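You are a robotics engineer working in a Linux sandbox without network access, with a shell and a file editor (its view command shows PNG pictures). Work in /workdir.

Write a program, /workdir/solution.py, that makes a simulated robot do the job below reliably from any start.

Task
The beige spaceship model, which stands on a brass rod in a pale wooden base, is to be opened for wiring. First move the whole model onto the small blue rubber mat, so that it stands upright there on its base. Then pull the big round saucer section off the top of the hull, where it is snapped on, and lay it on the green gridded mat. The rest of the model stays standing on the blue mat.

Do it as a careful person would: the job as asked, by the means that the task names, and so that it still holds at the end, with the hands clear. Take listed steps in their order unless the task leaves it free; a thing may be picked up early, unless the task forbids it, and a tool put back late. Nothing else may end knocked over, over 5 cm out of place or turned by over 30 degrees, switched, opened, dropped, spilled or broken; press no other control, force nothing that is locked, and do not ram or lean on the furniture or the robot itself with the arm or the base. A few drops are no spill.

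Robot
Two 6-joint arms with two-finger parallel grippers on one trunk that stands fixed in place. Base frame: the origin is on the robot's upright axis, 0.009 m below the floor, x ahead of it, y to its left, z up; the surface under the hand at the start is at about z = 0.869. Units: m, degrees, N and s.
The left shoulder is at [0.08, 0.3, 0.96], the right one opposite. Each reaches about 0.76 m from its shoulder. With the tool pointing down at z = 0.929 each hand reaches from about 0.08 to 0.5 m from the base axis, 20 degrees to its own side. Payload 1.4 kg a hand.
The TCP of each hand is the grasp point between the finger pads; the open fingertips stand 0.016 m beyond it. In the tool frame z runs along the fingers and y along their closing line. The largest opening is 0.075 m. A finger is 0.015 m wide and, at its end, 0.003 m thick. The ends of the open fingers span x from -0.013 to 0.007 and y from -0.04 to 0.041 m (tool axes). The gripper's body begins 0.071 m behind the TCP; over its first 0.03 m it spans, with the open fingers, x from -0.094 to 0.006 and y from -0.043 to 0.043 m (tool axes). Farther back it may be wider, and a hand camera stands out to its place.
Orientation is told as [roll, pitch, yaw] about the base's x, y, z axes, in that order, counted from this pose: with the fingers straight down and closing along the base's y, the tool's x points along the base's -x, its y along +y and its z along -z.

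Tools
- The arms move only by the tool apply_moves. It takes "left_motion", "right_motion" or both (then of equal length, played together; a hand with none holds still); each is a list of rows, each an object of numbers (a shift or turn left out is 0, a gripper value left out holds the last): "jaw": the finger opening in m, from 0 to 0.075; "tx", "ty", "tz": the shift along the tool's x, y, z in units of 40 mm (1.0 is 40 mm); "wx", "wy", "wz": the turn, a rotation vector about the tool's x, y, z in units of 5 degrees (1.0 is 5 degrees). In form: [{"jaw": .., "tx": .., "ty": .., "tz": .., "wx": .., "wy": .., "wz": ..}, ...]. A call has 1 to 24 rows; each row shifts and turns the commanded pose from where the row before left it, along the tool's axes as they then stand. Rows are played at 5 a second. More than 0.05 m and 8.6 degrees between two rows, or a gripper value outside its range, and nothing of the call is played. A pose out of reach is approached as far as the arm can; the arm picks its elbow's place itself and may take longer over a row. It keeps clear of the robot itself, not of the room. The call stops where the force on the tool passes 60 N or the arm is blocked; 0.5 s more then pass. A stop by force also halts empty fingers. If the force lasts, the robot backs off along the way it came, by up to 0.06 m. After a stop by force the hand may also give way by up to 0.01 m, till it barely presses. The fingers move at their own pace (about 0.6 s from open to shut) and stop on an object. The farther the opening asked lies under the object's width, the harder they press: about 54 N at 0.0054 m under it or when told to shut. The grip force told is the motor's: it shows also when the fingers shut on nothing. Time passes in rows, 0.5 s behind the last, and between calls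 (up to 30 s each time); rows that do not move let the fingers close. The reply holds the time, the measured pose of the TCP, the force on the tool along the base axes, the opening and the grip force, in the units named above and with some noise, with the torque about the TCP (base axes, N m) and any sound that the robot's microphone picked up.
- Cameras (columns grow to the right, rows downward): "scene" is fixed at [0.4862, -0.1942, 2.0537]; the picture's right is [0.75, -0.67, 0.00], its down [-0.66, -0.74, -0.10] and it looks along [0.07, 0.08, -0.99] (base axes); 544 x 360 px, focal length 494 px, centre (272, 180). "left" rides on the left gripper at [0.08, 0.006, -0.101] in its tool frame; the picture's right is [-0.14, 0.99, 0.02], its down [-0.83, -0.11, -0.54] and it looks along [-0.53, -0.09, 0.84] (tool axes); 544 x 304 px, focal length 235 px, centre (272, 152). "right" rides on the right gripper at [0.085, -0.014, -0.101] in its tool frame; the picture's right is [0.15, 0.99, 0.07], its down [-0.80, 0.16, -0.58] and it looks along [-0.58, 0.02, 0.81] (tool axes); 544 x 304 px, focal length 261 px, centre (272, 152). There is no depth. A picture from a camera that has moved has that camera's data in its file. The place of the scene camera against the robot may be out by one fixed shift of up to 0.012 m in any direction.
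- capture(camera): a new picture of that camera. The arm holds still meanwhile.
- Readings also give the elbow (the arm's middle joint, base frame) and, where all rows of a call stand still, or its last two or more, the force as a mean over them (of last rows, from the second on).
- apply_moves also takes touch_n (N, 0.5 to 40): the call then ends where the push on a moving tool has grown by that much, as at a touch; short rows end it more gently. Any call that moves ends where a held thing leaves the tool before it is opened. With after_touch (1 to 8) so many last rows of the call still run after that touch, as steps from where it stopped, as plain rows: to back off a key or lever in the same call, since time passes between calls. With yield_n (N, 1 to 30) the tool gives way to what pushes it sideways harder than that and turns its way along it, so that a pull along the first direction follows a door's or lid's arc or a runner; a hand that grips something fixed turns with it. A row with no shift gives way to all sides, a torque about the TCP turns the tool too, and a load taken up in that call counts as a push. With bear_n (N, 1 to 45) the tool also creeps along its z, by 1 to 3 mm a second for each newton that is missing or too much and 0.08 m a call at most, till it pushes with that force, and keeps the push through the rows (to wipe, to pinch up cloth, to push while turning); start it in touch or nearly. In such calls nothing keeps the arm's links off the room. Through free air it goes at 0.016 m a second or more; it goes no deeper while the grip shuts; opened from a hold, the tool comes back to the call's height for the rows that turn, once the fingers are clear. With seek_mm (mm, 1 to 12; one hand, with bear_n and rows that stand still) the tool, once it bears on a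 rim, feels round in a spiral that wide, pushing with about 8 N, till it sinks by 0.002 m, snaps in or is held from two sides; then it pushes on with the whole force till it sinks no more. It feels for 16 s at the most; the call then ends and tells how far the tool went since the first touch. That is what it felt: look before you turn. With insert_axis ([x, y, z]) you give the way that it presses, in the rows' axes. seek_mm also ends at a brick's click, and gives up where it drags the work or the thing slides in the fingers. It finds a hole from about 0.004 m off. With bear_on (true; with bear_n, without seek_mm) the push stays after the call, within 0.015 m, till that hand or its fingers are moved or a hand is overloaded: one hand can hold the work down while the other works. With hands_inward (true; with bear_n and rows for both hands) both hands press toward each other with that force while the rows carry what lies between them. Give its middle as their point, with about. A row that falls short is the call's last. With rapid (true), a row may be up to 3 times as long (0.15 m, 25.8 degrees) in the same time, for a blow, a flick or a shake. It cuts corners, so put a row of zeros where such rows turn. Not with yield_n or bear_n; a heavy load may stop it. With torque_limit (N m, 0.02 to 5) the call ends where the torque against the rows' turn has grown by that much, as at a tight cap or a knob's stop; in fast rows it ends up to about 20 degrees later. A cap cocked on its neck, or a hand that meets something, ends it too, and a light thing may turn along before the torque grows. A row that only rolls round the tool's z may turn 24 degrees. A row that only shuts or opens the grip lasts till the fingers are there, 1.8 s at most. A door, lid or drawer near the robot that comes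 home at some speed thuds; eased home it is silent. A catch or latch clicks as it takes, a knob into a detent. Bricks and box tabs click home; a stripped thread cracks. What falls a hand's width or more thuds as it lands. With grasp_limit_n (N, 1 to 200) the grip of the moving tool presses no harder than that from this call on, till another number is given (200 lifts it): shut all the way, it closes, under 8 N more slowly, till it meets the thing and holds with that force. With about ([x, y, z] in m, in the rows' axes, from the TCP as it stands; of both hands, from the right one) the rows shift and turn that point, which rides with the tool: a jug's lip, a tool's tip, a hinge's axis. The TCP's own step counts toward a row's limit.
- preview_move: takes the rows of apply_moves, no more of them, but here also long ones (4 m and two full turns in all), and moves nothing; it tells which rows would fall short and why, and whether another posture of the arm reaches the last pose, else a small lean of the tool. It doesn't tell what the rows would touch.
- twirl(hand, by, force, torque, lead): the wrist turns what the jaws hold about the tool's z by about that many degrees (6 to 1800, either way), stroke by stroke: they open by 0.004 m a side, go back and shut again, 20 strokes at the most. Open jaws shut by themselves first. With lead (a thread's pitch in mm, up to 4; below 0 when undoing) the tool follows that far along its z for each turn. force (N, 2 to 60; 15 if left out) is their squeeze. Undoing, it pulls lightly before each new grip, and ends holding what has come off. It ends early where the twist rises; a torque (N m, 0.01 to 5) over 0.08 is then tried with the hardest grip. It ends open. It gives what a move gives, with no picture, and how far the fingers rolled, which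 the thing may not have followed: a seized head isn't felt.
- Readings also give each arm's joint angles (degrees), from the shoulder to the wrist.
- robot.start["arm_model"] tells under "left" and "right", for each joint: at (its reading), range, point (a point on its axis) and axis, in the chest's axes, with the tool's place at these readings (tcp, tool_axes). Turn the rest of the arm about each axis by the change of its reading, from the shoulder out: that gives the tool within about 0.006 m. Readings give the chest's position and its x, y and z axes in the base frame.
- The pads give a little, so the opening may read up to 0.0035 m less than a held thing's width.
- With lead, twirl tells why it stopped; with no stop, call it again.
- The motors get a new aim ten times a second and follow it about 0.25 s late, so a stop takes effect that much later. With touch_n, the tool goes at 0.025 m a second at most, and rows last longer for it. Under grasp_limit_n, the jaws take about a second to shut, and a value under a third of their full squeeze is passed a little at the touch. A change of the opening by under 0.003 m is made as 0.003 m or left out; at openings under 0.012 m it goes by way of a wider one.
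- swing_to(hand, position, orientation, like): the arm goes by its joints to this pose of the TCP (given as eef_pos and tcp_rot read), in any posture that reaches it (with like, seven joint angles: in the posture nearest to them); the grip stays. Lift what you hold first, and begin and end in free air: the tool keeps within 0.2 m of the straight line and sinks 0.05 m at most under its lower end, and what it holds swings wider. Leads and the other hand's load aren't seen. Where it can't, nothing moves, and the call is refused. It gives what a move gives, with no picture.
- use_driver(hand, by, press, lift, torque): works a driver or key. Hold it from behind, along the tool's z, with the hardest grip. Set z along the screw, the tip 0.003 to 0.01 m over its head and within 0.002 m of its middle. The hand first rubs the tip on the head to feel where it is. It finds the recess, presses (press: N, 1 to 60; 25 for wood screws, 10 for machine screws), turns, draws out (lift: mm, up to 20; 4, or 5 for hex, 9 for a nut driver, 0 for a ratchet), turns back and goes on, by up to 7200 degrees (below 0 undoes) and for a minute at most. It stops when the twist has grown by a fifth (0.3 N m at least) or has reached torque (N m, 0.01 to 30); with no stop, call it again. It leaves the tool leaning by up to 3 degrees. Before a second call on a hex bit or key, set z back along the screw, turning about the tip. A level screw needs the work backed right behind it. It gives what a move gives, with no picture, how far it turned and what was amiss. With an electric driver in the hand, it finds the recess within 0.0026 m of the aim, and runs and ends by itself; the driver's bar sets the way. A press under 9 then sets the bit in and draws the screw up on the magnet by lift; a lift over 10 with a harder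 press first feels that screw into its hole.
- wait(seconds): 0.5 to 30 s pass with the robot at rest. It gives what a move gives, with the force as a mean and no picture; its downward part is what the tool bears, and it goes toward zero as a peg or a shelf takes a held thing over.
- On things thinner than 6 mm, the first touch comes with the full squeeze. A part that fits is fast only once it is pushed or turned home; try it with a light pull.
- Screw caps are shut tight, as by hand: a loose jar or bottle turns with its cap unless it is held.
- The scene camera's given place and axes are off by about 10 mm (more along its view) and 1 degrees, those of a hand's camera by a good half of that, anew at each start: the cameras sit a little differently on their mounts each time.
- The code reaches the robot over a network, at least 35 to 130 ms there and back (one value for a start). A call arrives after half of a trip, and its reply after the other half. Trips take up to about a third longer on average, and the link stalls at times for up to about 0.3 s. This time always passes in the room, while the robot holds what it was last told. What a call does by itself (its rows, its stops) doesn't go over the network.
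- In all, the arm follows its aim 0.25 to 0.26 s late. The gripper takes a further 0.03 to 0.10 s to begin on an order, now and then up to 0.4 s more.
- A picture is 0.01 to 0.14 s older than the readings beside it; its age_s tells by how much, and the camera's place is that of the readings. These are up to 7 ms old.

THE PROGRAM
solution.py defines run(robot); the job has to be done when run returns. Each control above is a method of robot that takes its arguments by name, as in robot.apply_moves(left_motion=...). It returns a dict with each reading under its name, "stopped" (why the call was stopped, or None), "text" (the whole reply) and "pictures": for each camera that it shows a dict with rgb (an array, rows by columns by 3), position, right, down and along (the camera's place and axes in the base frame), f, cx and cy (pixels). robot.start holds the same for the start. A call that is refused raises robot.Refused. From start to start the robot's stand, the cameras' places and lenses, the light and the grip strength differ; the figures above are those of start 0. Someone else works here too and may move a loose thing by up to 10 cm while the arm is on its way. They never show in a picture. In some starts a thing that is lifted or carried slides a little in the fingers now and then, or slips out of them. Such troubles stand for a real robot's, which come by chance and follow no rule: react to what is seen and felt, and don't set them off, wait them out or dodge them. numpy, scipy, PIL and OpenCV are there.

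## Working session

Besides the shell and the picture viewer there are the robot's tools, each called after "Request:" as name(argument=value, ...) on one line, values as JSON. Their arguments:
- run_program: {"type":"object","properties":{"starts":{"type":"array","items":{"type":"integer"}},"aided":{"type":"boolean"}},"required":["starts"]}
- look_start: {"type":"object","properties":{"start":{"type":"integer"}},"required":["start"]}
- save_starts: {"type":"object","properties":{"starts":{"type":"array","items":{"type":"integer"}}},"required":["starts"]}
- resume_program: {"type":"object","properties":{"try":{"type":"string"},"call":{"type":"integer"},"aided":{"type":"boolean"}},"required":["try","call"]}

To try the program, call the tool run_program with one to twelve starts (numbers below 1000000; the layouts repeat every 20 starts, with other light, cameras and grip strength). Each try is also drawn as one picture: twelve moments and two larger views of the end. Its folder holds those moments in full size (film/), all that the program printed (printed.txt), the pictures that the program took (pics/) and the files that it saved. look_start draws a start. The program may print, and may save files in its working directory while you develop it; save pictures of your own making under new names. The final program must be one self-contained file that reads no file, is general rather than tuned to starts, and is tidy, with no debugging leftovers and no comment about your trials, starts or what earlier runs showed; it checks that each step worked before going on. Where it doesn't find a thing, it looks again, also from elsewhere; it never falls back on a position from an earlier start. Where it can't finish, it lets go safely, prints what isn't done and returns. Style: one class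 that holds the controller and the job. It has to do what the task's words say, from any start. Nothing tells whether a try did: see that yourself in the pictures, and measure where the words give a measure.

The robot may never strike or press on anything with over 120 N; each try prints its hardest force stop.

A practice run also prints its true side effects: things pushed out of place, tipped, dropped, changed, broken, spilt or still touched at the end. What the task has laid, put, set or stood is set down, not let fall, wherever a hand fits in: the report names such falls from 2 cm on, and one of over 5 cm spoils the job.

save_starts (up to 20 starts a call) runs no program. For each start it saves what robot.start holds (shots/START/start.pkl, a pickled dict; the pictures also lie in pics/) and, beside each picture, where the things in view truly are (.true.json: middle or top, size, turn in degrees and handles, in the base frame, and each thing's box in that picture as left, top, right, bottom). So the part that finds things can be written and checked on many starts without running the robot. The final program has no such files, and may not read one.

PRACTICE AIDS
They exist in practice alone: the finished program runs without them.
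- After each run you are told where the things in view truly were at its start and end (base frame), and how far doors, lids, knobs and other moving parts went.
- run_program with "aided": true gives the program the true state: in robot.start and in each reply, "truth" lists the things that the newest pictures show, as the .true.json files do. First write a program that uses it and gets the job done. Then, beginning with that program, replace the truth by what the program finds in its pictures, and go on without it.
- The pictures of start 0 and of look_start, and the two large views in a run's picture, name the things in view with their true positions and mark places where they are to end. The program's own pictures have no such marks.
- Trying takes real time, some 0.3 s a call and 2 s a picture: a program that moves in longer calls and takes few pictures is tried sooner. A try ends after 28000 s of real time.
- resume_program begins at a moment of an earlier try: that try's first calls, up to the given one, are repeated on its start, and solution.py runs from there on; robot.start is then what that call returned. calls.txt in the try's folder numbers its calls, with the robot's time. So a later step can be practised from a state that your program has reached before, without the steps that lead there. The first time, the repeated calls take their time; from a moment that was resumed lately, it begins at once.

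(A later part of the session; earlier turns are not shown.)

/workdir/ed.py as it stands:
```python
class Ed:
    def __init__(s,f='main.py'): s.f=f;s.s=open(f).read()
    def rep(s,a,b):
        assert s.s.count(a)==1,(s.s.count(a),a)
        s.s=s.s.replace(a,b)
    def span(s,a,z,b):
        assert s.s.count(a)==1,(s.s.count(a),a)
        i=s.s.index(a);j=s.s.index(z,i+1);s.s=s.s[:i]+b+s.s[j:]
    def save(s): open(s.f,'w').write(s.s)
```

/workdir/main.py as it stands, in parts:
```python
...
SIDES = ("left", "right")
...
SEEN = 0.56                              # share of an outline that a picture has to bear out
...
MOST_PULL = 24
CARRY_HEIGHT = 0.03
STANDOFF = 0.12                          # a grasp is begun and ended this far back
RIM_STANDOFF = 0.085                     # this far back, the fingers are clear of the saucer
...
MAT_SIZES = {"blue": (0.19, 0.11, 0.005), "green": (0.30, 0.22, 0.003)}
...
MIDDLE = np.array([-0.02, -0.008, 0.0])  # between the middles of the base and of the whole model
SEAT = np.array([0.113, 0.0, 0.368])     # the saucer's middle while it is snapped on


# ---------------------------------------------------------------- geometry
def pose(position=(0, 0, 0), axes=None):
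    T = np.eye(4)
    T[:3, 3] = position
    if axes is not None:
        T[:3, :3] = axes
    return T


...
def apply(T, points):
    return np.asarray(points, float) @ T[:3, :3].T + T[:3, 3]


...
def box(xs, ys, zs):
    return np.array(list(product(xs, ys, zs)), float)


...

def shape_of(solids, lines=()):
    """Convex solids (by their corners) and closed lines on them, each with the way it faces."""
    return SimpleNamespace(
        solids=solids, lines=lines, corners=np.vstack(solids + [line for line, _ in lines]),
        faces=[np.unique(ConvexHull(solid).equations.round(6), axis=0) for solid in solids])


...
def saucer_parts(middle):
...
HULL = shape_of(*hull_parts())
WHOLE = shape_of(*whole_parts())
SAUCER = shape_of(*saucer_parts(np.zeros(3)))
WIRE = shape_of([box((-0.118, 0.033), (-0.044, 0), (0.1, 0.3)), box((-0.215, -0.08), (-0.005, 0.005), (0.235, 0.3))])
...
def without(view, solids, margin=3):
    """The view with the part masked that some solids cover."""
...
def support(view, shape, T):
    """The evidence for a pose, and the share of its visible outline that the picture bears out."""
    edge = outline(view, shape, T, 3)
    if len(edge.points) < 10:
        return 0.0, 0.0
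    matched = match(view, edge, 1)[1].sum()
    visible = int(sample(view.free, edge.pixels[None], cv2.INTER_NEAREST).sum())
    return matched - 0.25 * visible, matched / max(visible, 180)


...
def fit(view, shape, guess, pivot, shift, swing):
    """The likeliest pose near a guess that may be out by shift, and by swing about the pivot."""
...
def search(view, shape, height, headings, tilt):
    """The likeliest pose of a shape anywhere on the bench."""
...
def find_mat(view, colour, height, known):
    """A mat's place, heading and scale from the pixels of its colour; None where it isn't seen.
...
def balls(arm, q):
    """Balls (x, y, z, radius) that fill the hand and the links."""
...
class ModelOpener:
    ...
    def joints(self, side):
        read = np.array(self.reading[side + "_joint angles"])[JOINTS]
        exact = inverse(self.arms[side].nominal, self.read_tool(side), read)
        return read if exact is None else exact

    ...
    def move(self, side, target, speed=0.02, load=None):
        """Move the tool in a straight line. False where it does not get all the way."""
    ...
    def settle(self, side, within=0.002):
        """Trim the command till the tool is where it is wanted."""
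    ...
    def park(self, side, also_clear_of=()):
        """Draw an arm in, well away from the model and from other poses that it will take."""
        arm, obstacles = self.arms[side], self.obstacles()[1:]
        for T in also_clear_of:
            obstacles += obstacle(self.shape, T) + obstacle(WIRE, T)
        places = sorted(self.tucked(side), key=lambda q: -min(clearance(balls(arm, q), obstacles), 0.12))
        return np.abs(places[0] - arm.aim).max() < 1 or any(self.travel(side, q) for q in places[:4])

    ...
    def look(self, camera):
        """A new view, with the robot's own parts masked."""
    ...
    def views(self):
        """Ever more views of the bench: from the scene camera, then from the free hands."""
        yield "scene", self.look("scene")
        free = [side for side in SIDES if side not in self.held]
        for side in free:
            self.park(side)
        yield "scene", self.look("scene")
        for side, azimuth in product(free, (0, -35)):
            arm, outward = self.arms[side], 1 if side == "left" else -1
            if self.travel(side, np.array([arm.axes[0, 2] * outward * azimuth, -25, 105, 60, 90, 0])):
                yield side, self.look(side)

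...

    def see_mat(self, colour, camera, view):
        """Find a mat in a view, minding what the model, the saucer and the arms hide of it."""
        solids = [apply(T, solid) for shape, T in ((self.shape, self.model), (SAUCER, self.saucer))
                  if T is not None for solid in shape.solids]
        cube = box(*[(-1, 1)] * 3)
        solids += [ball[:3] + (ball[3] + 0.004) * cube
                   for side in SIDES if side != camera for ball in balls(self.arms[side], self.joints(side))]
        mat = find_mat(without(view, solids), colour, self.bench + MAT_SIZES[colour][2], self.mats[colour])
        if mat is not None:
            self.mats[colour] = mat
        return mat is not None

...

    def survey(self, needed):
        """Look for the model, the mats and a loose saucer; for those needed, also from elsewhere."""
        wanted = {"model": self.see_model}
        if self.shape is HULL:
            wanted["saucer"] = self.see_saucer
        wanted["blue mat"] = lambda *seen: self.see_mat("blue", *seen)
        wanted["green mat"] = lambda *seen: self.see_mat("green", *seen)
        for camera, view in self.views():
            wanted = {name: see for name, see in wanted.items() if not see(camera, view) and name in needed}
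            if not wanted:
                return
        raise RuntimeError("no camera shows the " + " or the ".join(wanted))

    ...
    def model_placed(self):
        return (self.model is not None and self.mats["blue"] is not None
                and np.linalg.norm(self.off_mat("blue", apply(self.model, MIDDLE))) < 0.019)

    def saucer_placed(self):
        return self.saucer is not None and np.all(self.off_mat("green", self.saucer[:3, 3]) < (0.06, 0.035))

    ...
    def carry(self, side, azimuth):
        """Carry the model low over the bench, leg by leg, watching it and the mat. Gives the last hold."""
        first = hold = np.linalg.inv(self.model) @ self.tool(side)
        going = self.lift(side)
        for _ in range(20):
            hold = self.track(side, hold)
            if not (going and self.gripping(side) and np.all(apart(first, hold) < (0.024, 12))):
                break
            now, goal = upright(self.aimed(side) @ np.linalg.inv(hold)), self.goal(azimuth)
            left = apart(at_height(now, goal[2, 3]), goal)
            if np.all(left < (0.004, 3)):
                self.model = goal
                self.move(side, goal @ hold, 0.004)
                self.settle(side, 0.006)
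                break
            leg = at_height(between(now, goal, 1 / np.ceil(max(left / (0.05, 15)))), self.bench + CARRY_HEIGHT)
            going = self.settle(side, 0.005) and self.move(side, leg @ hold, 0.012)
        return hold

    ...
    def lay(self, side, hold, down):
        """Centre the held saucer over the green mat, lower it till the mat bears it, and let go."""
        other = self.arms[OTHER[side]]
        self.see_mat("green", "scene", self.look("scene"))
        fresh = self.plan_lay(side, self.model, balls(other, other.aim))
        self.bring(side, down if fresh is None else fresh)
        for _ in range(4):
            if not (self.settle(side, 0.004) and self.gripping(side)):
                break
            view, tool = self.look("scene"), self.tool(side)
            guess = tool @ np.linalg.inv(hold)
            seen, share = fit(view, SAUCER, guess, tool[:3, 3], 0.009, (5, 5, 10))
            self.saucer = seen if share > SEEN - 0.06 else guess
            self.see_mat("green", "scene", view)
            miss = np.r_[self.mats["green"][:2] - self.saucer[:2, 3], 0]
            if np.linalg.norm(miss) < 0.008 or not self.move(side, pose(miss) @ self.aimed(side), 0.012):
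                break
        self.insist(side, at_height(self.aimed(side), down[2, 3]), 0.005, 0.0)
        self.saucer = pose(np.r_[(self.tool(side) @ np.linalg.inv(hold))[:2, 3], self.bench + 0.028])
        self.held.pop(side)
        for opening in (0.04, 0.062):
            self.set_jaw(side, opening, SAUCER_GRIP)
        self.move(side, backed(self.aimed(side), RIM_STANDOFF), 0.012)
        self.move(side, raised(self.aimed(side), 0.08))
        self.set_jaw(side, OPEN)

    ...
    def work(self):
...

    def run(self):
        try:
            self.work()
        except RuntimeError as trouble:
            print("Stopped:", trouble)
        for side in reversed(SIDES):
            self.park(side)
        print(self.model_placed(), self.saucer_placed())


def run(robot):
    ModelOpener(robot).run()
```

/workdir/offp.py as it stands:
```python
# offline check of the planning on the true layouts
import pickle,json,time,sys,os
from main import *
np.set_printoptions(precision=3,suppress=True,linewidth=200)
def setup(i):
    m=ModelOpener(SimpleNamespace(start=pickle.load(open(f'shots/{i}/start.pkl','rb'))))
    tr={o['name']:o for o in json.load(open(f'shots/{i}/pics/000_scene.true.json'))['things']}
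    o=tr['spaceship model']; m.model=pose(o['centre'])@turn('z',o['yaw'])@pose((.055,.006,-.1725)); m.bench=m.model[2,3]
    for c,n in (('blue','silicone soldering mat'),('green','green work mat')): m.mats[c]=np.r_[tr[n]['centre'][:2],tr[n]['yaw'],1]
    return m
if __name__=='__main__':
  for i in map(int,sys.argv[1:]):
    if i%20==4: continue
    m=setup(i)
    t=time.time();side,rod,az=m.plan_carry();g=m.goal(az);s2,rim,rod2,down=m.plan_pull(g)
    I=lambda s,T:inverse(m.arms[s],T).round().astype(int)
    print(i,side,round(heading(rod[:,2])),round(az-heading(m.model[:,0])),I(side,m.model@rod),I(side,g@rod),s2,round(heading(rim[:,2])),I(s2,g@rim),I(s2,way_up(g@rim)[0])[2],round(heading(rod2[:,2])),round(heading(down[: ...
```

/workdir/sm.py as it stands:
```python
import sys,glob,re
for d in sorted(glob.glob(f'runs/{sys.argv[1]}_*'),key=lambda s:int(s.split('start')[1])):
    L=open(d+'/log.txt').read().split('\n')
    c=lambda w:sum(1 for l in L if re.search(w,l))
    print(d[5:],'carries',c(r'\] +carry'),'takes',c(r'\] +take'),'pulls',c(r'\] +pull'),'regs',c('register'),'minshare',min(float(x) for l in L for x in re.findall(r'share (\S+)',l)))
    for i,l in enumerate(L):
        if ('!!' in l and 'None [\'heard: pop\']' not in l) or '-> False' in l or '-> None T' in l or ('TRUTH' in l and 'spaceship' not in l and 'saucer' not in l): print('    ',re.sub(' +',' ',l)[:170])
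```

View /workdir/v/m.png

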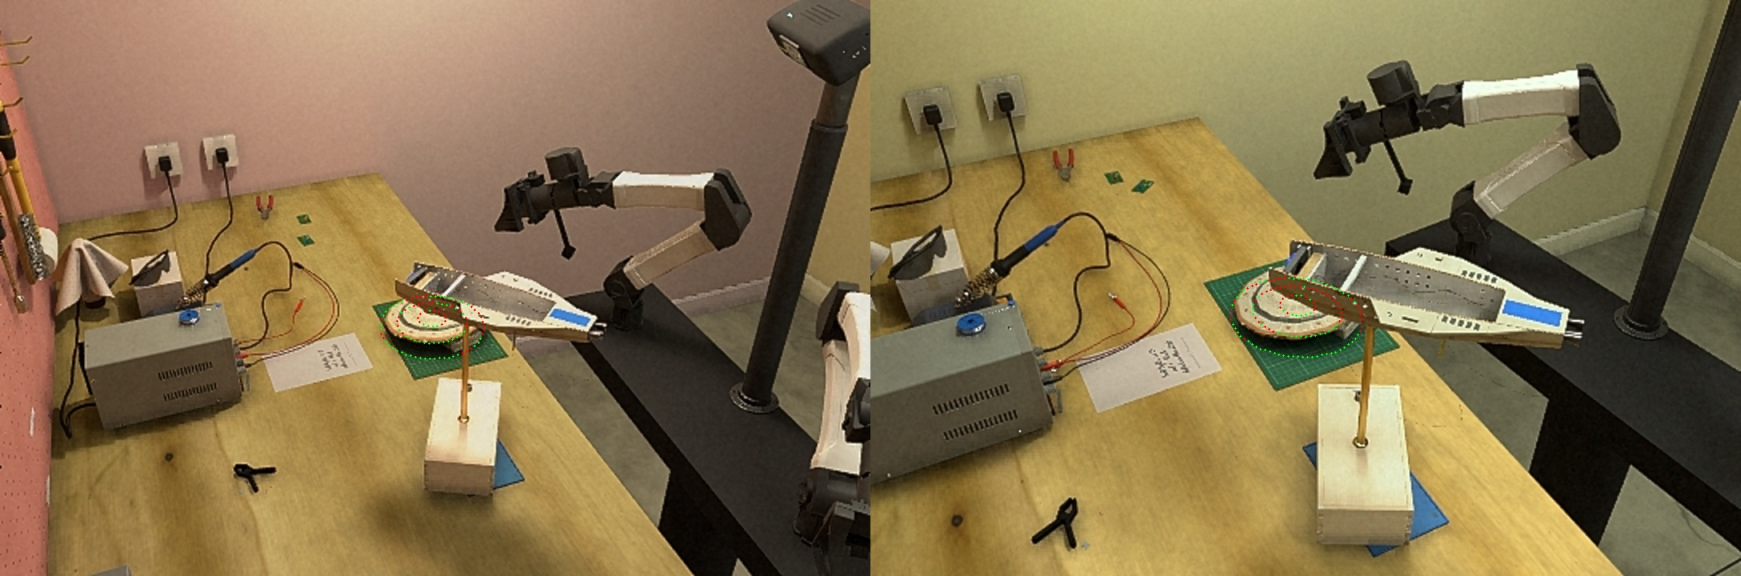

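```bash
cd /workdir && grep -n -A22 "\] *carry" runs/017_start15/log.txt | cut -c1-200 | head -70; cat runs/017_start15/printed.txt | tail -20
```

```text
77:[ 30]  carry right -46.668
78-[ 30]   lift right
79-[ 31]    bear right 5.000 -> True err[-1. -1.  4.][-1.6  0.4 -0.2] F[ 1.4  0.3 -3.2] w0.0088 g51.1
80-[ 32]    bear right 6.000 -> True err[-1. -2.  5.][-1.4  0.3 -0.3] F[-8.5 -1.6 -6. ] w0.0088 g50.8
81-[ 33]    bear right 7.000 -> True err[-0. -1.  7.][-1.  -0.4 -0.2] F[-1.6 -0.2 -4.9] w0.0088 g50.4
82-[ 34]    bear right 8.000 -> True err[ 1. -0. 12.][ 0.1 -2.  -0.2] F[-2.8 -0.8 -7.4] w0.0088 g50.5
83-[ 35]     TRUTH moved spaceship model [0.738, -0.14, 1.038] [0.736, -0.14, 1.065] yaw -86.0 tilt 3 [0.882, 1.248]
84-[ 35]     TRUTH moved saucer section [0.749, -0.315, 1.224] [0.75, -0.316, 1.25] yaw -86.0 tilt 3 [1.211, 1.288]
85-[ 35]    move right H[ 0.765 -0.198  1.087]az-26 dip-0.2 0.006 6.500 -> True err[-1. -1.  7.][ 0.4 -1.1 -0.1] F[-10.4  -3.4  -8. ] w0.0088 g51.1
86-[ 35]   =lift -> True 
87-[ 36]    fit T[ 0.758 -0.18   0.89 ][  1.6   2.6 -86.2] share 0.71 moved[ 1.  2. -2.][0.7 0.3 0.2] vs true [ 9.  6. -0.] yaw -86.0 tilt 3 foot [0.882, 1.248]
88-[ 36]    fit T[ 0.758 -0.179  0.89 ][  1.6   2.6 -86.2] share 0.72 moved[-3. -6. 31.][ 2.7 -1.4  0.1] vs true [ 9.  7. -0.] yaw -86.0 tilt 3 foot [0.882, 1.248]
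89-[ 36]    see_mat blue scene ns -> True [ 0.513 -0.019 93.141  0.884]
90-[ 36]   track right H[0.009 0.01  0.203]az60 dip-0.4 -> H[0.01  0.01  0.203]az60 dip-0.7 T[ 0.759 -0.182  0.891][  1.7   2.3 -86.3] bench 0.8562 vs true [9. 6. 0.] yaw -86.0 tilt 3 foot [0.882, 1.2
91-[ 37]   settle right 0.005 -> True err[-0. -0.  3.][ 0.2 -0.4 -0.1] F[-9.1 -2.  -7.5] w0.0088 g50.4
92-[ 38]    TRUTH moved spaceship model [0.736, -0.14, 1.061] [0.697, -0.113, 1.034] yaw -80.0 tilt 1 [0.858, 1.209]
93-[ 38]    TRUTH moved saucer section [0.752, -0.315, 1.246] [0.735, -0.275, 1.227] yaw -80.0 tilt 1 [1.195, 1.26]
94-[ 38]   move right H[ 0.73  -0.164  1.09 ]az-20 dip-0.7 0.012 -> True err[  5.  -1. -20.][-0.5  1.5 -0.2] F[10.1  3.2 -5.8] w0.0084 g50.8
95-[ 39]    fit T[ 0.72  -0.16   0.862][ -0.4  -0.2 -80.4] share 0.74 moved[-2. -1. -5.][ 0.2 -1.1 -0.6] vs true [ 9.  7. -0.] yaw -80.0 tilt 1 foot [0.858, 1.209]
96-[ 39]    fit T[ 0.72  -0.16   0.861][ -0.4  -0.2 -80.5] share 0.74 moved[ 3. -3.  3.][-0.3  0.3 -0.9] vs true [ 9.  7. -0.] yaw -80.0 tilt 1 foot [0.858, 1.209]
97-[ 39]    see_mat blue scene ns -> True [ 0.513 -0.019 93.141  0.884]
98-[ 39]   track right H[0.01  0.01  0.203]az60 dip-0.7 -> H[0.01  0.011 0.206]az60 dip-0.2 T[ 0.719 -0.16   0.864][ -1.   -0.2 -80.1] bench 0.8562 vs true [10.  8.  3.] yaw -80.0 tilt 1 foot [0.858, 
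99-[ 40]    TRUTH moved spaceship model [0.697, -0.113, 1.034] [0.693, -0.113, 1.053] yaw -80.0 tilt 1 [0.877, 1.229]
True False
time 233.1
```

```bash
cd /workdir && cp main.py main_v2.py && cat > e1.py <<'EOF'
from ed import Ed
e=Ed()
e.rep('CARRY_HEIGHT = 0.03\n','CARRY_HEIGHT = 0.033\n')
e.rep('''def shape_of(solids, lines=()):
    """Convex solids (by their corners) and closed lines on them, each with the way it faces."""
    return SimpleNamespace(
        solids=solids, lines=lines, corners''','''def shape_of(solids, lines=(), least=180):
    """Convex solids (by their corners) and closed lines on them, each with the way it faces.

    least: so many points of its outline have to be in view for it to be known in a picture.
    """
    return SimpleNamespace(
        solids=solids, lines=lines, least=least, corners''')
e.rep('SAUCER = shape_of(*saucer_parts(np.zeros(3)))','SAUCER = shape_of(*saucer_parts(np.zeros(3)), least=110)')
e.rep('matched / max(visible, 180)','matched / max(visible, shape.least)')
e.rep('''        free = [side for side in SIDES if side not in self.held]
        for side in free:
            self.park(side)
        yield "scene", self.look("scene")
        for side, azimuth in product(free, (0, -35)):''','''        free = [side for side in reversed(SIDES) if side not in self.held]
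        for side in free:
            self.park(side)
        yield "scene", self.look("scene")
        for azimuth, side in product((0, -35), free):''')
e.span('    def see_mat(self, colour, camera, view):','    def survey(self','''    def unhidden(self, camera, view, *things):
        """A view without what the arms and some things (each a shape and its pose) hide in it."""
        solids = [apply(T, solid) for shape, T in things if T is not None for solid in shape.solids]
        cube = box(*[(-1, 1)] * 3)
        solids += [ball[:3] + (ball[3] + 0.004) * cube
                   for side in SIDES if side != camera for ball in balls(self.arms[side], self.joints(side))]
        return without(view, solids)

    def see_mat(self, colour, camera, view):
        view = self.unhidden(camera, view, (self.shape, self.model), (SAUCER, self.saucer))
        mat = find_mat(view, colour, self.bench + MAT_SIZES[colour][2], self.mats[colour])
        if mat is not None:
            self.mats[colour] = mat
        return mat is not None

    def see_saucer(self, camera, view):
        """Find the saucer once it has been pulled: by itself, or left lying on the hull."""
        seat = self.model @ pose(SEAT)
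        if fit(view, SAUCER, seat, seat[:3, 3], 0.005, (2, 2, 8))[1] > SEEN + 0.1:
            self.shape, self.saucer = WHOLE, None
            return True
        view, share = self.unhidden(camera, view, (HULL, self.model)), 0.0
        if self.saucer is not None:
            T, share = fit(view, SAUCER, self.saucer, self.saucer[:3, 3], (0.015, 0.015, 0.004), (8, 8, 8))
        if share < SEEN:
            T, share = search(view, SAUCER, self.bench + LYING_HEIGHT, (0, 11), 8)
        if share >= SEEN:
            self.saucer = T
        return share >= SEEN

''')
e.rep('self.bench + 0.028])','self.bench + LYING_HEIGHT])')
e.rep('''SEAT = np.array([0.113, 0.0, 0.368])     # the saucer's middle while it is snapped on
''','''SEAT = np.array([0.113, 0.0, 0.368])     # the saucer's middle while it is snapped on
LYING_HEIGHT = 0.028                     # the same, over the bench, while it lies by itself
''')
e.rep('''            going = self.settle(side, 0.005) and self.move(side, leg @ hold, 0.012)''','''            going = self.move(side, leg @ hold, 0.012) and self.settle(side, 0.005)''')
e.span('    def run(self):','\n\ndef run(robot)','''    def run(self):
        try:
            self.work()
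        except (RuntimeError, self.robot.Refused) as trouble:
            print("Stopped:", trouble)
        for side in reversed(SIDES):
            self.park(side)
        undone = [what for what, done in (("the model is not seen standing on the blue mat", self.model_placed()),
                                          ("the saucer is still on the hull", self.shape is HULL),
                                          ("the saucer is not seen lying on the green mat", self.saucer_placed()))
                  if not done]
        print("Not done: " + "; ".join(undone) if undone else "Done.")
''')
e.save()
EOF
python3 e1.py && cat main.py dbg.py > solution.py && python3 -c "import solution" && python3 offp.py 2 3 | tail
```

```text
2 left 60 40 [ 17  59  44 -12  78   0] [ 18   4 127 -41 119   0] right 80 [38 27 69 -6 97 90] 66 60 39 [ -2   5 156 -42  52  72] [-19 -10 165 -28  38  58] 0.4s
3 right 80 40 [ 17  59  42 -11 116   0] [ 33  22 104 -36  92   0] right 80 [ 10  10  91 -11  69  90] 86 60 12 [-35   4 155 -37  47  68] [-54  -9 161 -17  32  50] 0.4s
```

Request:
run_program(starts=[18,19,20,21,22,23,25,26,35,37], aided=true)

```text
start 18: the program ran to its end; ended at 280 s after 166 calls; force stops 0; side effects: none; picture: runs/018_start18/film.png
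truly, at the start (base frame, m): spaceship model middle [0.756, -0.095, 1.027], turned -95.0 degrees; soldering mat top [0.547, 0.05, 0.857], turned -89.0 degrees; green work mat middle [0.447, -0.313, 0.856], turned -95.0 degrees; silicone soldering mat middle [0.547, 0.05, 0.856], turned -95.0 degrees; soft dusting brush middle [0.651, 0.478, 0.858], turned -150.0 degrees; wiring note middle [0.714, -0.327, 0.854], its own corners [[0.619, -0.255, 0.854], [0.61, -0.385, 0.854], [0.81, -0.398, 0.854], [0.818, -0.268, 0.854]], 100% lying open; black lead middle [0.671, -0.482, 0.858]; red lead middle [0.675, -0.487, 0.858]; red paint brush middle [0.771, 0.482, 0.858], turned -103.0 degrees
truly, at the end (base frame, m): spaceship model middle [0.525, 0.076, 1.031], turned -51.0 degrees; saucer section middle [0.436, -0.324, 0.88], turned -64.0 degrees; green work mat middle [0.447, -0.313, 0.856], turned -95.0 degrees; soft dusting brush middle [0.651, 0.478, 0.858], turned -150.0 degrees; long clip jaw middle [0.671, -0.506, 0.861], turned to -0.0 degrees (shut 0.0, open 22.0); black lead middle [0.671, -0.482, 0.858]; strip of masking tape middle [0.46, 0.169, 1.202], turned -51.0 degrees; fine yellow wire middle [0.477, 0.146, 1.11]; barrel plug middle [0.636, -0.702, 0.86], turned -160.0 degrees; red lead middle [0.675, -0.487, 0.858]; long crocodile clip middle [0.674, -0.493, 0.857], turned -99.0 degrees; blue led board middle [0.527, -0.839, 0.859], turned -119.0 degrees
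truly, parts that move: long clip jaw turns from 0 (shut) to 22 (open) degrees: -0 at the start, -0 to -0 on the way, -0 at the end; voltage knob turns from 0 (shut) to 300 (open) degrees: 0 at the start, 0 to 0 on the way, 0 at the end; fine current knob turns from 0 (shut) to 300 (open) degrees: 0 at the start, 0 to 0 on the way, 0 at the end; current knob turns from 0 (shut) to 300 (open) degrees: 150 at the start, 150 to 150 on the way, 150 at the end; fine voltage knob turns from 0 (shut) to 300 (open) degrees: 0 at the start, 0 to 0 on the way, 0 at the end; power button slides from 0 (shut) to 4 (open) mm: -0 at the start, -0 to -0 on the way, -0 at the end; red rocker switch turns from -12 (shut) to 12 (open) degrees: -12 at the start, -12 to -12 on the way, -12 at the end; clamp lever turns from 0 (shut) to 42 (open) degrees: -0 at the start, -0 to -0 on the way, -0 at the end
Done.
time 280.1

start 19: the program ran to its end; ended at 254 s after 147 calls; force stops 0; side effects: none; picture: runs/018_start19/film.png
truly, at the start (base frame, m): spaceship model middle [0.751, -0.136, 1.034], turned -97.0 degrees; soldering mat top [0.546, 0.016, 0.865], turned -91.0 degrees; green work mat middle [0.434, -0.344, 0.863], turned -97.0 degrees; wiring note middle [0.7, -0.366, 0.862], its own corners [[0.607, -0.291, 0.862], [0.594, -0.421, 0.862], [0.793, -0.44, 0.862], [0.806, -0.311, 0.862]], 100% lying open; silicone soldering mat middle [0.546, 0.016, 0.864], turned -97.0 degrees; black lead middle [0.66, -0.508, 0.865]; long crocodile clip middle [0.665, -0.51, 0.864], turned -135.0 degrees; soft dusting brush middle [0.689, 0.484, 0.866], turned -98.0 degrees; red lead middle [0.66, -0.522, 0.865]; red clip lead middle [0.734, -0.444,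 0.865]; red paint brush middle [0.774, 0.454, 0.866], turned -104.0 degrees
truly, at the end (base frame, m): spaceship model middle [0.526, 0.046, 1.039], turned -56.0 degrees; saucer section middle [0.43, -0.351, 0.887], turned -67.0 degrees; green work mat middle [0.434, -0.344, 0.863], turned -97.0 degrees; long clip jaw middle [0.657, -0.518, 0.868], turned to -0.0 degrees (shut 0.0, open 22.0); black lead middle [0.66, -0.508, 0.865]; red lead middle [0.66, -0.522, 0.865]; barrel plug middle [0.61, -0.738, 0.867], turned -163.0 degrees; long crocodile clip middle [0.665, -0.51, 0.864], turned -135.0 degrees
truly, parts that move: long clip jaw turns from 0 (shut) to 22 (open) degrees: -0 at the start, -0 to -0 on the way, -0 at the end; fine current knob turns from 0 (shut) to 300 (open) degrees: 0 at the start, 0 to 0 on the way, 0 at the end; current knob turns from 0 (shut) to 300 (open) degrees: 150 at the start, 150 to 150 on the way, 150 at the end; fine voltage knob turns from 0 (shut) to 300 (open) degrees: 0 at the start, 0 to 0 on the way, 0 at the end; voltage knob turns from 0 (shut) to 300 (open) degrees: 0 at the start, 0 to 0 on the way, 0 at the end; power button slides from 0 (shut) to 4 (open) mm: -0 at the start, -0 to -0 on the way, -0 at the end; clamp lever turns from 0 (shut) to 42 (open) degrees: -0 at the start, -0 to -0 on the way, -0 at the end
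Done.
time 253.5

start 20: the program ran to its end; ended at 222 s after 130 calls; force stops 0; side effects: none; picture: runs/018_start20/film.png
truly, at the start (base frame, m): spaceship model middle [0.744, -0.099, 1.041], turned -90.0 degrees; soldering mat top [0.525, 0.029, 0.872], turned -84.0 degrees; green work mat middle [0.452, -0.34, 0.87], turned -90.0 degrees; soft dusting brush middle [0.6, 0.474, 0.873], turned -38.0 degrees; silicone soldering mat middle [0.525, 0.029, 0.871], turned -90.0 degrees; wiring note middle [0.72, -0.333, 0.869], its own corners [[0.619, -0.269, 0.869], [0.621, -0.399, 0.869], [0.821, -0.397, 0.869], [0.819, -0.267, 0.869]], 100% lying open; black lead middle [0.691, -0.485, 0.872]; red lead middle [0.693, -0.496, 0.872]
truly, at the end (base frame, m): spaceship model middle [0.502, 0.055, 1.046], turned -51.0 degrees; saucer section middle [0.455, -0.342, 0.894], turned -74.0 degrees; green work mat middle [0.452, -0.34, 0.87], turned -90.0 degrees; soft dusting brush middle [0.6, 0.474, 0.873], turned -38.0 degrees
truly, parts that move: fine current knob turns from 0 (shut) to 300 (open) degrees: 0 at the start, 0 to 0 on the way, 0 at the end; current knob turns from 0 (shut) to 300 (open) degrees: 150 at the start, 150 to 150 on the way, 150 at the end; fine voltage knob turns from 0 (shut) to 300 (open) degrees: 0 at the start, 0 to 0 on the way, 0 at the end; voltage knob turns from 0 (shut) to 300 (open) degrees: 0 at the start, 0 to 0 on the way, 0 at the end; power button slides from 0 (shut) to 4 (open) mm: -0 at the start, -0 to -0 on the way, -0 at the end; clamp lever turns from 0 (shut) to 42 (open) degrees: -0 at the start, -0 to -0 on the way, -0 at the end
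Done.
time 222.0

start 21: the program ran to its end; ended at 215 s after 131 calls; force stops 0; side effects: none; picture: runs/018_start21/film.png
truly, at the start (base frame, m): spaceship model middle [0.73, 0.219, 1.032], turned -84.0 degrees; soldering mat top [0.497, 0.322, 0.862], turned -78.0 degrees; silicone soldering mat middle [0.497, 0.322, 0.862], turned -84.0 degrees; green work mat middle [0.466, -0.054, 0.861], turned -84.0 degrees; blue led board middle [0.663, -0.518, 0.865], turned -62.0 degrees; black lead middle [0.719, -0.171, 0.863]; red lead middle [0.73, -0.174, 0.864]; long crocodile clip middle [0.75, -0.272, 0.862], turned -124.0 degrees; red clip lead middle [0.806, -0.172, 0.863]; wiring note middle [0.732, -0.017, 0.86], its own corners [[0.624, 0.036, 0.86], [0.64, -0.093, 0.86], [0.839, -0.069, 0.86], [0.823, 0.06, 0.86]], 100% lying open; red led board middle [0.68, -0.644, 0.865], turned -84.0 degrees
truly, at the end (base frame, m): spaceship model middle [0.477, 0.347, 1.037], turned -54.0 degrees; strip of masking tape middle [0.417, 0.443, 1.207], turned -54.0 degrees; blue led board middle [0.663, -0.518, 0.865], turned -62.0 degrees
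truly, parts that move: heat dial turns from 0 (shut) to 270 (open) degrees: 0 at the start, 0 to 0 on the way, 0 at the end; fine current knob turns from 0 (shut) to 300 (open) degrees: 0 at the start, 0 to 0 on the way, 0 at the end; current knob turns from 0 (shut) to 300 (open) degrees: 150 at the start, 150 to 150 on the way, 150 at the end; fine voltage knob turns from 0 (shut) to 300 (open) degrees: 0 at the start, 0 to 0 on the way, 0 at the end; voltage knob turns from 0 (shut) to 300 (open) degrees: 0 at the start, 0 to 0 on the way, 0 at the end; power button slides from 0 (shut) to 4 (open) mm: -0 at the start, -0 to -0 on the way, -0 at the end; clamp lever turns from 0 (shut) to 42 (open) degrees: -0 at the start, -0 to -0 on the way, -0 at the end
Done.
time 214.9

start 22: the program ran to its end; ended at 188 s after 113 calls; force stops 0; side effects: none; picture: runs/018_start22/film.png
truly, at the start (base frame, m): spaceship model middle [0.736, 0.116, 1.029], turned -89.0 degrees; soldering mat top [0.513, 0.239, 0.859], turned -83.0 degrees; silicone soldering mat middle [0.513, 0.239, 0.858], turned -89.0 degrees; green work mat middle [0.449, -0.133, 0.858], turned -89.0 degrees; black lead middle [0.689, -0.276, 0.859]; red lead middle [0.692, -0.289, 0.859]; barrel plug middle [0.677, -0.5, 0.862], turned -151.0 degrees; wiring note middle [0.717, -0.119, 0.856], its own corners [[0.615, -0.057, 0.856], [0.619, -0.187, 0.856], [0.819, -0.18, 0.856], [0.814, -0.051, 0.856]], 100% lying open; blue led board middle [0.631, -0.595, 0.861], turned -64.0 degrees; red clip lead middle [0.778, -0.24, 0.857]; soft dusting brush middle [0.624, 0.635, 0.86], turned -113.0 degrees; soldering iron cord middle [0.843, -0.286, 0.895]
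truly, at the end (base frame, m): spaceship model middle [0.489, 0.264, 1.034], turned -48.0 degrees; strip of masking tape middle [0.419, 0.353, 1.204], turned -48.0 degrees; blue led board middle [0.631, -0.595, 0.861], turned -64.0 degrees
truly, parts that move: fine current knob turns from 0 (shut) to 300 (open) degrees: 0 at the start, 0 to 0 on the way, 0 at the end; current knob turns from 0 (shut) to 300 (open) degrees: 150 at the start, 150 to 150 on the way, 150 at the end; fine voltage knob turns from 0 (shut) to 300 (open) degrees: 0 at the start, 0 to 0 on the way, 0 at the end; voltage knob turns from 0 (shut) to 300 (open) degrees: 0 at the start, 0 to 0 on the way, 0 at the end; clamp lever turns from 0 (shut) to 42 (open) degrees: -0 at the start, -0 to -0 on the way, -0 at the end
Done.
time 188.0

start 23: the program ran to its end; ended at 220 s after 129 calls; force stops 0; side effects: none; picture: runs/018_start23/film.png
truly, at the start (base frame, m): spaceship model middle [0.754, -0.103, 1.032], turned -89.0 degrees; soldering mat top [0.53, 0.019, 0.862], turned -83.0 degrees; green work mat middle [0.469, -0.352, 0.861], turned -89.0 degrees; soft dusting brush middle [0.634, 0.424, 0.864], turned -70.0 degrees; silicone soldering mat middle [0.53, 0.019, 0.862], turned -89.0 degrees; red paint brush middle [0.674, 0.499, 0.864], turned -60.0 degrees; wiring note middle [0.736, -0.337, 0.86], its own corners [[0.633, -0.276, 0.86], [0.639, -0.406, 0.86], [0.838, -0.398, 0.86], [0.833, -0.268, 0.86]], 100% lying open; black lead middle [0.713, -0.485, 0.864]; red lead middle [0.712, -0.505, 0.863]; sanding block middle [0.647, 0.632, 0.875], turned -89.0 degrees; long crocodile clip middle [0.739, -0.554, 0.862], turned -124.0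 degrees; red clip lead middle [0.795, -0.458, 0.863]
truly, at the end (base frame, m): spaceship model middle [0.508, 0.046, 1.037], turned -49.0 degrees; saucer section middle [0.461, -0.358, 0.885], turned -67.0 degrees; green work mat middle [0.469, -0.352, 0.861], turned -89.0 degrees; soft dusting brush middle [0.634, 0.424, 0.864], turned -70.0 degrees; sanding block middle [0.647, 0.632, 0.875], turned -89.0 degrees; red paint brush middle [0.674, 0.499, 0.864], turned -60.0 degrees
truly, parts that move: fine current knob turns from 0 (shut) to 300 (open) degrees: 0 at the start, 0 to 0 on the way, 0 at the end; current knob turns from 0 (shut) to 300 (open) degrees: 150 at the start, 150 to 150 on the way, 150 at the end; fine voltage knob turns from 0 (shut) to 300 (open) degrees: 0 at the start, 0 to 0 on the way, 0 at the end; voltage knob turns from 0 (shut) to 300 (open) degrees: 0 at the start, 0 to 0 on the way, 0 at the end; clamp lever turns from 0 (shut) to 42 (open) degrees: -0 at the start, -0 to -0 on the way, -0 at the end
Done.
time 219.6

start 25: the program ran to its end; ended at 223 s after 136 calls; force stops 0; side effects: none; picture: runs/018_start25/film.png
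truly, at the start (base frame, m): spaceship model middle [0.749, 0.19, 1.034], turned -88.0 degrees; soldering mat top [0.525, 0.31, 0.865], turned -82.0 degrees; silicone soldering mat middle [0.525, 0.31, 0.864], turned -88.0 degrees; green work mat middle [0.467, -0.062, 0.863], turned -88.0 degrees; barrel plug middle [0.7, -0.426, 0.867], turned -155.0 degrees; red lead middle [0.718, -0.204, 0.865]; black lead middle [0.714, -0.19, 0.865]; long crocodile clip middle [0.728, -0.235, 0.864], turned -138.0 degrees; blue led board middle [0.618, -0.571, 0.866], turned -71.0 degrees; red clip lead middle [0.785, -0.145, 0.863]; wiring note middle [0.734, -0.045, 0.862], its own corners [[0.631, 0.015, 0.862], [0.637, -0.114, 0.862], [0.837, -0.104, 0.862], [0.83, 0.025, 0.862]], 100% lying open; red led board middle [0.637, -0.667, 0.866], turned -88.0 degrees
truly, at the end (base frame, m): spaceship model middle [0.487, 0.338, 1.039], turned -58.0 degrees; strip of masking tape middle [0.433, 0.438, 1.21], turned -58.0 degrees; fine enamelled wire middle [0.472, 0.312, 1.044]; blue led board middle [0.618, -0.571, 0.866], turned -71.0 degrees; red led board middle [0.637, -0.667, 0.866], turned -88.0 degrees
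truly, parts that move: heat dial turns from 0 (shut) to 270 (open) degrees: 0 at the start, 0 to 0 on the way, 0 at the end; fine current knob turns from 0 (shut) to 300 (open) degrees: 0 at the start, 0 to 0 on the way, 0 at the end; current knob turns from 0 (shut) to 300 (open) degrees: 150 at the start, 150 to 150 on the way, 150 at the end; fine voltage knob turns from 0 (shut) to 300 (open) degrees: 0 at the start, 0 to 0 on the way, 0 at the end; voltage knob turns from 0 (shut) to 300 (open) degrees: 0 at the start, 0 to 0 on the way, 0 at the end; earth terminal turns from 0 (shut) to 360 (open) degrees: 0 at the start, 0 to 0 on the way, 0 at the end; power button slides from 0 (shut) to 4 (open) mm: -0 at the start, -0 to -0 on the way, -0 at the end; clamp lever turns from 0 (shut) to 42 (open) degrees: -0 at the start, -0 to -0 on the way, -0 at the end
Done.
time 222.4

start 26: the program ran to its end; ended at 283 s after 165 calls; force stops 0; side effects: none; picture: runs/018_start26/film.png
truly, at the start (base frame, m): spaceship model middle [0.716, 0.096, 1.033], turned -91.0 degrees; soldering mat top [0.497, 0.226, 0.863], turned -85.0 degrees; silicone soldering mat middle [0.497, 0.226, 0.862], turned -91.0 degrees; green work mat middle [0.422, -0.143, 0.861], turned -91.0 degrees; black lead middle [0.66, -0.29, 0.863]; red lead middle [0.662, -0.3, 0.863]; barrel plug middle [0.639, -0.517, 0.866], turned -156.0 degrees; wiring note middle [0.69, -0.138, 0.86], its own corners [[0.589, -0.073, 0.86], [0.59, -0.203, 0.86], [0.79, -0.202, 0.86], [0.789, -0.072, 0.86]], 100% lying open; red clip lead middle [0.735, -0.246, 0.861]; blue led board middle [0.575, -0.653, 0.865], turned -47.0 degrees; soft dusting brush middle [0.556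, 0.679, 0.864], turned -91.0 degrees; soldering iron cord middle [0.818, -0.302, 0.898]; soldering iron middle [0.842, -0.297, 1.008], turned -91.0 degrees; red paint brush middle [0.689, 0.644, 0.864], turned -94.0 degrees
truly, at the end (base frame, m): spaceship model middle [0.472, 0.251, 1.037], turned -50.0 degrees; fine yellow wire middle [0.422, 0.32, 1.116]; blue led board middle [0.575, -0.653, 0.865], turned -47.0 degrees; strip of masking tape middle [0.405, 0.342, 1.208], turned -50.0 degrees; barrel plug middle [0.639, -0.517, 0.866], turned -156.0 degrees; red led board middle [0.565, -0.755, 0.865], turned -91.0 degrees; saucer section middle [0.417, -0.155, 0.885], turned -42.0 degrees; green work mat middle [0.422, -0.143, 0.861], turned -91.0 degrees; soft dusting brush middle [0.556, 0.679, 0.864], turned -91.0 degrees
truly, parts that move: fine current knob turns from 0 (shut) to 300 (open) degrees: 0 at the start, 0 to 0 on the way, 0 at the end; current knob turns from 0 (shut) to 300 (open) degrees: 150 at the start, 150 to 150 on the way, 150 at the end; fine voltage knob turns from 0 (shut) to 300 (open) degrees: 0 at the start, 0 to 0 on the way, 0 at the end; voltage knob turns from 0 (shut) to 300 (open) degrees: 0 at the start, 0 to 0 on the way, 0 at the end; clamp lever turns from 0 (shut) to 42 (open) degrees: -0 at the start, -0 to -0 on the way, -0 at the end
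Done.
time 283.0

start 35: the program ran to its end; ended at 294 s after 172 calls; force stops 0; side effects: none; picture: runs/018_start35/film.png
truly, at the start (base frame, m): spaceship model middle [0.735, -0.141, 1.03], turned -87.0 degrees; soldering mat top [0.507, -0.028, 0.86], turned -81.0 degrees; green work mat middle [0.459, -0.401, 0.859], turned -87.0 degrees; soft dusting brush middle [0.572, 0.395, 0.861], turned -64.0 degrees; red paint brush middle [0.598, 0.421, 0.861], turned -63.0 degrees; silicone soldering mat middle [0.507, -0.028, 0.859], turned -87.0 degrees; wiring note middle [0.726, -0.376, 0.857], its own corners [[0.621, -0.319, 0.857], [0.631, -0.449, 0.857], [0.831, -0.434, 0.857], [0.821, -0.304, 0.857]], 100% lying open; sanding block middle [0.601, 0.589, 0.872], turned -87.0 degrees; fine enamelled wire middle [0.71, -0.157, 1.035]; black lead middle [0.707, -0.53, 0.861]; red lead middle [0.71, -0.541, 0.861]; wooden stirring stick middle [0.791, 0.306, 0.858], turned -72.0 degrees; ribbed paint test plate middle [0.761, 0.478, 0.86], turned -84.0 degrees; hull cover middle [0.711, 0.585, 0.862], turned -87.0 degrees; long crocodile clip middle [0.725, -0.59, 0.86], turned -127.0 degrees; long clip jaw middle [0.717, -0.601, 0.864], turned to -0.0 degrees (shut 0.0, open 22.0)
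truly, at the end (base frame, m): spaceship model middle [0.481, -0.003, 1.034], turned -47.0 degrees; saucer section middle [0.464, -0.399, 0.883], turned -74.0 degrees; green work mat middle [0.459, -0.401, 0.859], turned -87.0 degrees; sanding block middle [0.601, 0.589, 0.872], turned -87.0 degrees; soft dusting brush middle [0.572, 0.395, 0.861], turned -64.0 degrees; red paint brush middle [0.598, 0.421, 0.861], turned -63.0 degrees
truly, parts that move: long clip jaw turns from 0 (shut) to 22 (open) degrees: -0 at the start, -0 to -0 on the way, -0 at the end; fine current knob turns from 0 (shut) to 300 (open) degrees: 0 at the start, 0 to 0 on the way, 0 at the end; current knob turns from 0 (shut) to 300 (open) degrees: 150 at the start, 150 to 150 on the way, 150 at the end; fine voltage knob turns from 0 (shut) to 300 (open) degrees: 0 at the start, 0 to 0 on the way, 0 at the end; voltage knob turns from 0 (shut) to 300 (open) degrees: 0 at the start, 0 to 0 on the way, 0 at the end; power button slides from 0 (shut) to 4 (open) mm: -0 at the start, -0 to -0 on the way, -0 at the end; red rocker switch turns from -12 (shut) to 12 (open) degrees: -12 at the start, -12 to -12 on the way, -12 at the end; heat dial turns from 0 (shut) to 270 (open) degrees: 0 at the start, 0 to 0 on the way, 0 at the end
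Done.
time 293.5

start 37: the program ran to its end; ended at 211 s after 133 calls; force stops 0; side effects: none; picture: runs/018_start37/film.png
truly, at the start (base frame, m): spaceship model middle [0.745, -0.131, 1.031], turned -96.0 degrees; soldering mat top [0.54, 0.02, 0.861], turned -90.0 degrees; green work mat middle [0.429, -0.34, 0.86], turned -96.0 degrees; wiring note middle [0.696, -0.361, 0.858], its own corners [[0.603, -0.287, 0.858], [0.59, -0.416, 0.858], [0.79, -0.435, 0.858], [0.802, -0.306, 0.858]], 100% lying open; silicone soldering mat middle [0.54, 0.02, 0.861], turned -96.0 degrees; black lead middle [0.651, -0.509, 0.862]; red lead middle [0.657, -0.517, 0.862]; red clip lead middle [0.723, -0.464, 0.86]
truly, at the end (base frame, m): spaceship model middle [0.519, 0.05, 1.036], turned -56.0 degrees; saucer section middle [0.426, -0.346, 0.884], turned -67.0 degrees; green work mat middle [0.429, -0.34, 0.86], turned -96.0 degrees; black lead middle [0.651, -0.509, 0.862]; red lead middle [0.657, -0.517, 0.862]; barrel plug middle [0.607, -0.733, 0.864], turned -161.0 degrees
truly, parts that move: clamp lever turns from 0 (shut) to 42 (open) degrees: -0 at the start, -0 to -0 on the way, -0 at the end; fine current knob turns from 0 (shut) to 300 (open) degrees: 0 at the start, 0 to 0 on the way, 0 at the end; current knob turns from 0 (shut) to 300 (open) degrees: 150 at the start, 150 to 150 on the way, 150 at the end; fine voltage knob turns from 0 (shut) to 300 (open) degrees: 0 at the start, 0 to 0 on the way, 0 at the end; voltage knob turns from 0 (shut) to 300 (open) degrees: 0 at the start, 0 to 0 on the way, 0 at the end
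Done.
time 210.8
```

```bash
cd /workdir && python3 sm.py 018
```

```text
018_start18 carries 2 takes 4 pulls 1 regs 19 minshare 0.18
018_start19 carries 1 takes 3 pulls 1 regs 16 minshare 0.16
018_start20 carries 1 takes 3 pulls 1 regs 14 minshare 0.13
018_start21 carries 1 takes 3 pulls 1 regs 14 minshare 0.14
018_start22 carries 1 takes 3 pulls 1 regs 14 minshare 0.19
018_start23 carries 1 takes 3 pulls 1 regs 14 minshare 0.18
018_start25 carries 1 takes 3 pulls 1 regs 15 minshare 0.12
018_start26 carries 2 takes 4 pulls 1 regs 18 minshare 0.16
018_start35 carries 2 takes 4 pulls 1 regs 18 minshare 0.14
     [ 7] see_mat green scene ns -> False None
     [ 15] see_mat green scene ns -> False None
     [ 17] see_mat green scene ns -> False None
     [ 19] see_mat green right ns -> False None
     [ 21] see_mat green left ns -> False None
     [ 23] see_mat green right ns -> False None
018_start37 carries 1 takes 3 pulls 1 regs 16 minshare 0.28
     [129] see_saucer scene ns -> False T[ 0.436 -0.335 0.887][0. 0. 0.]
```

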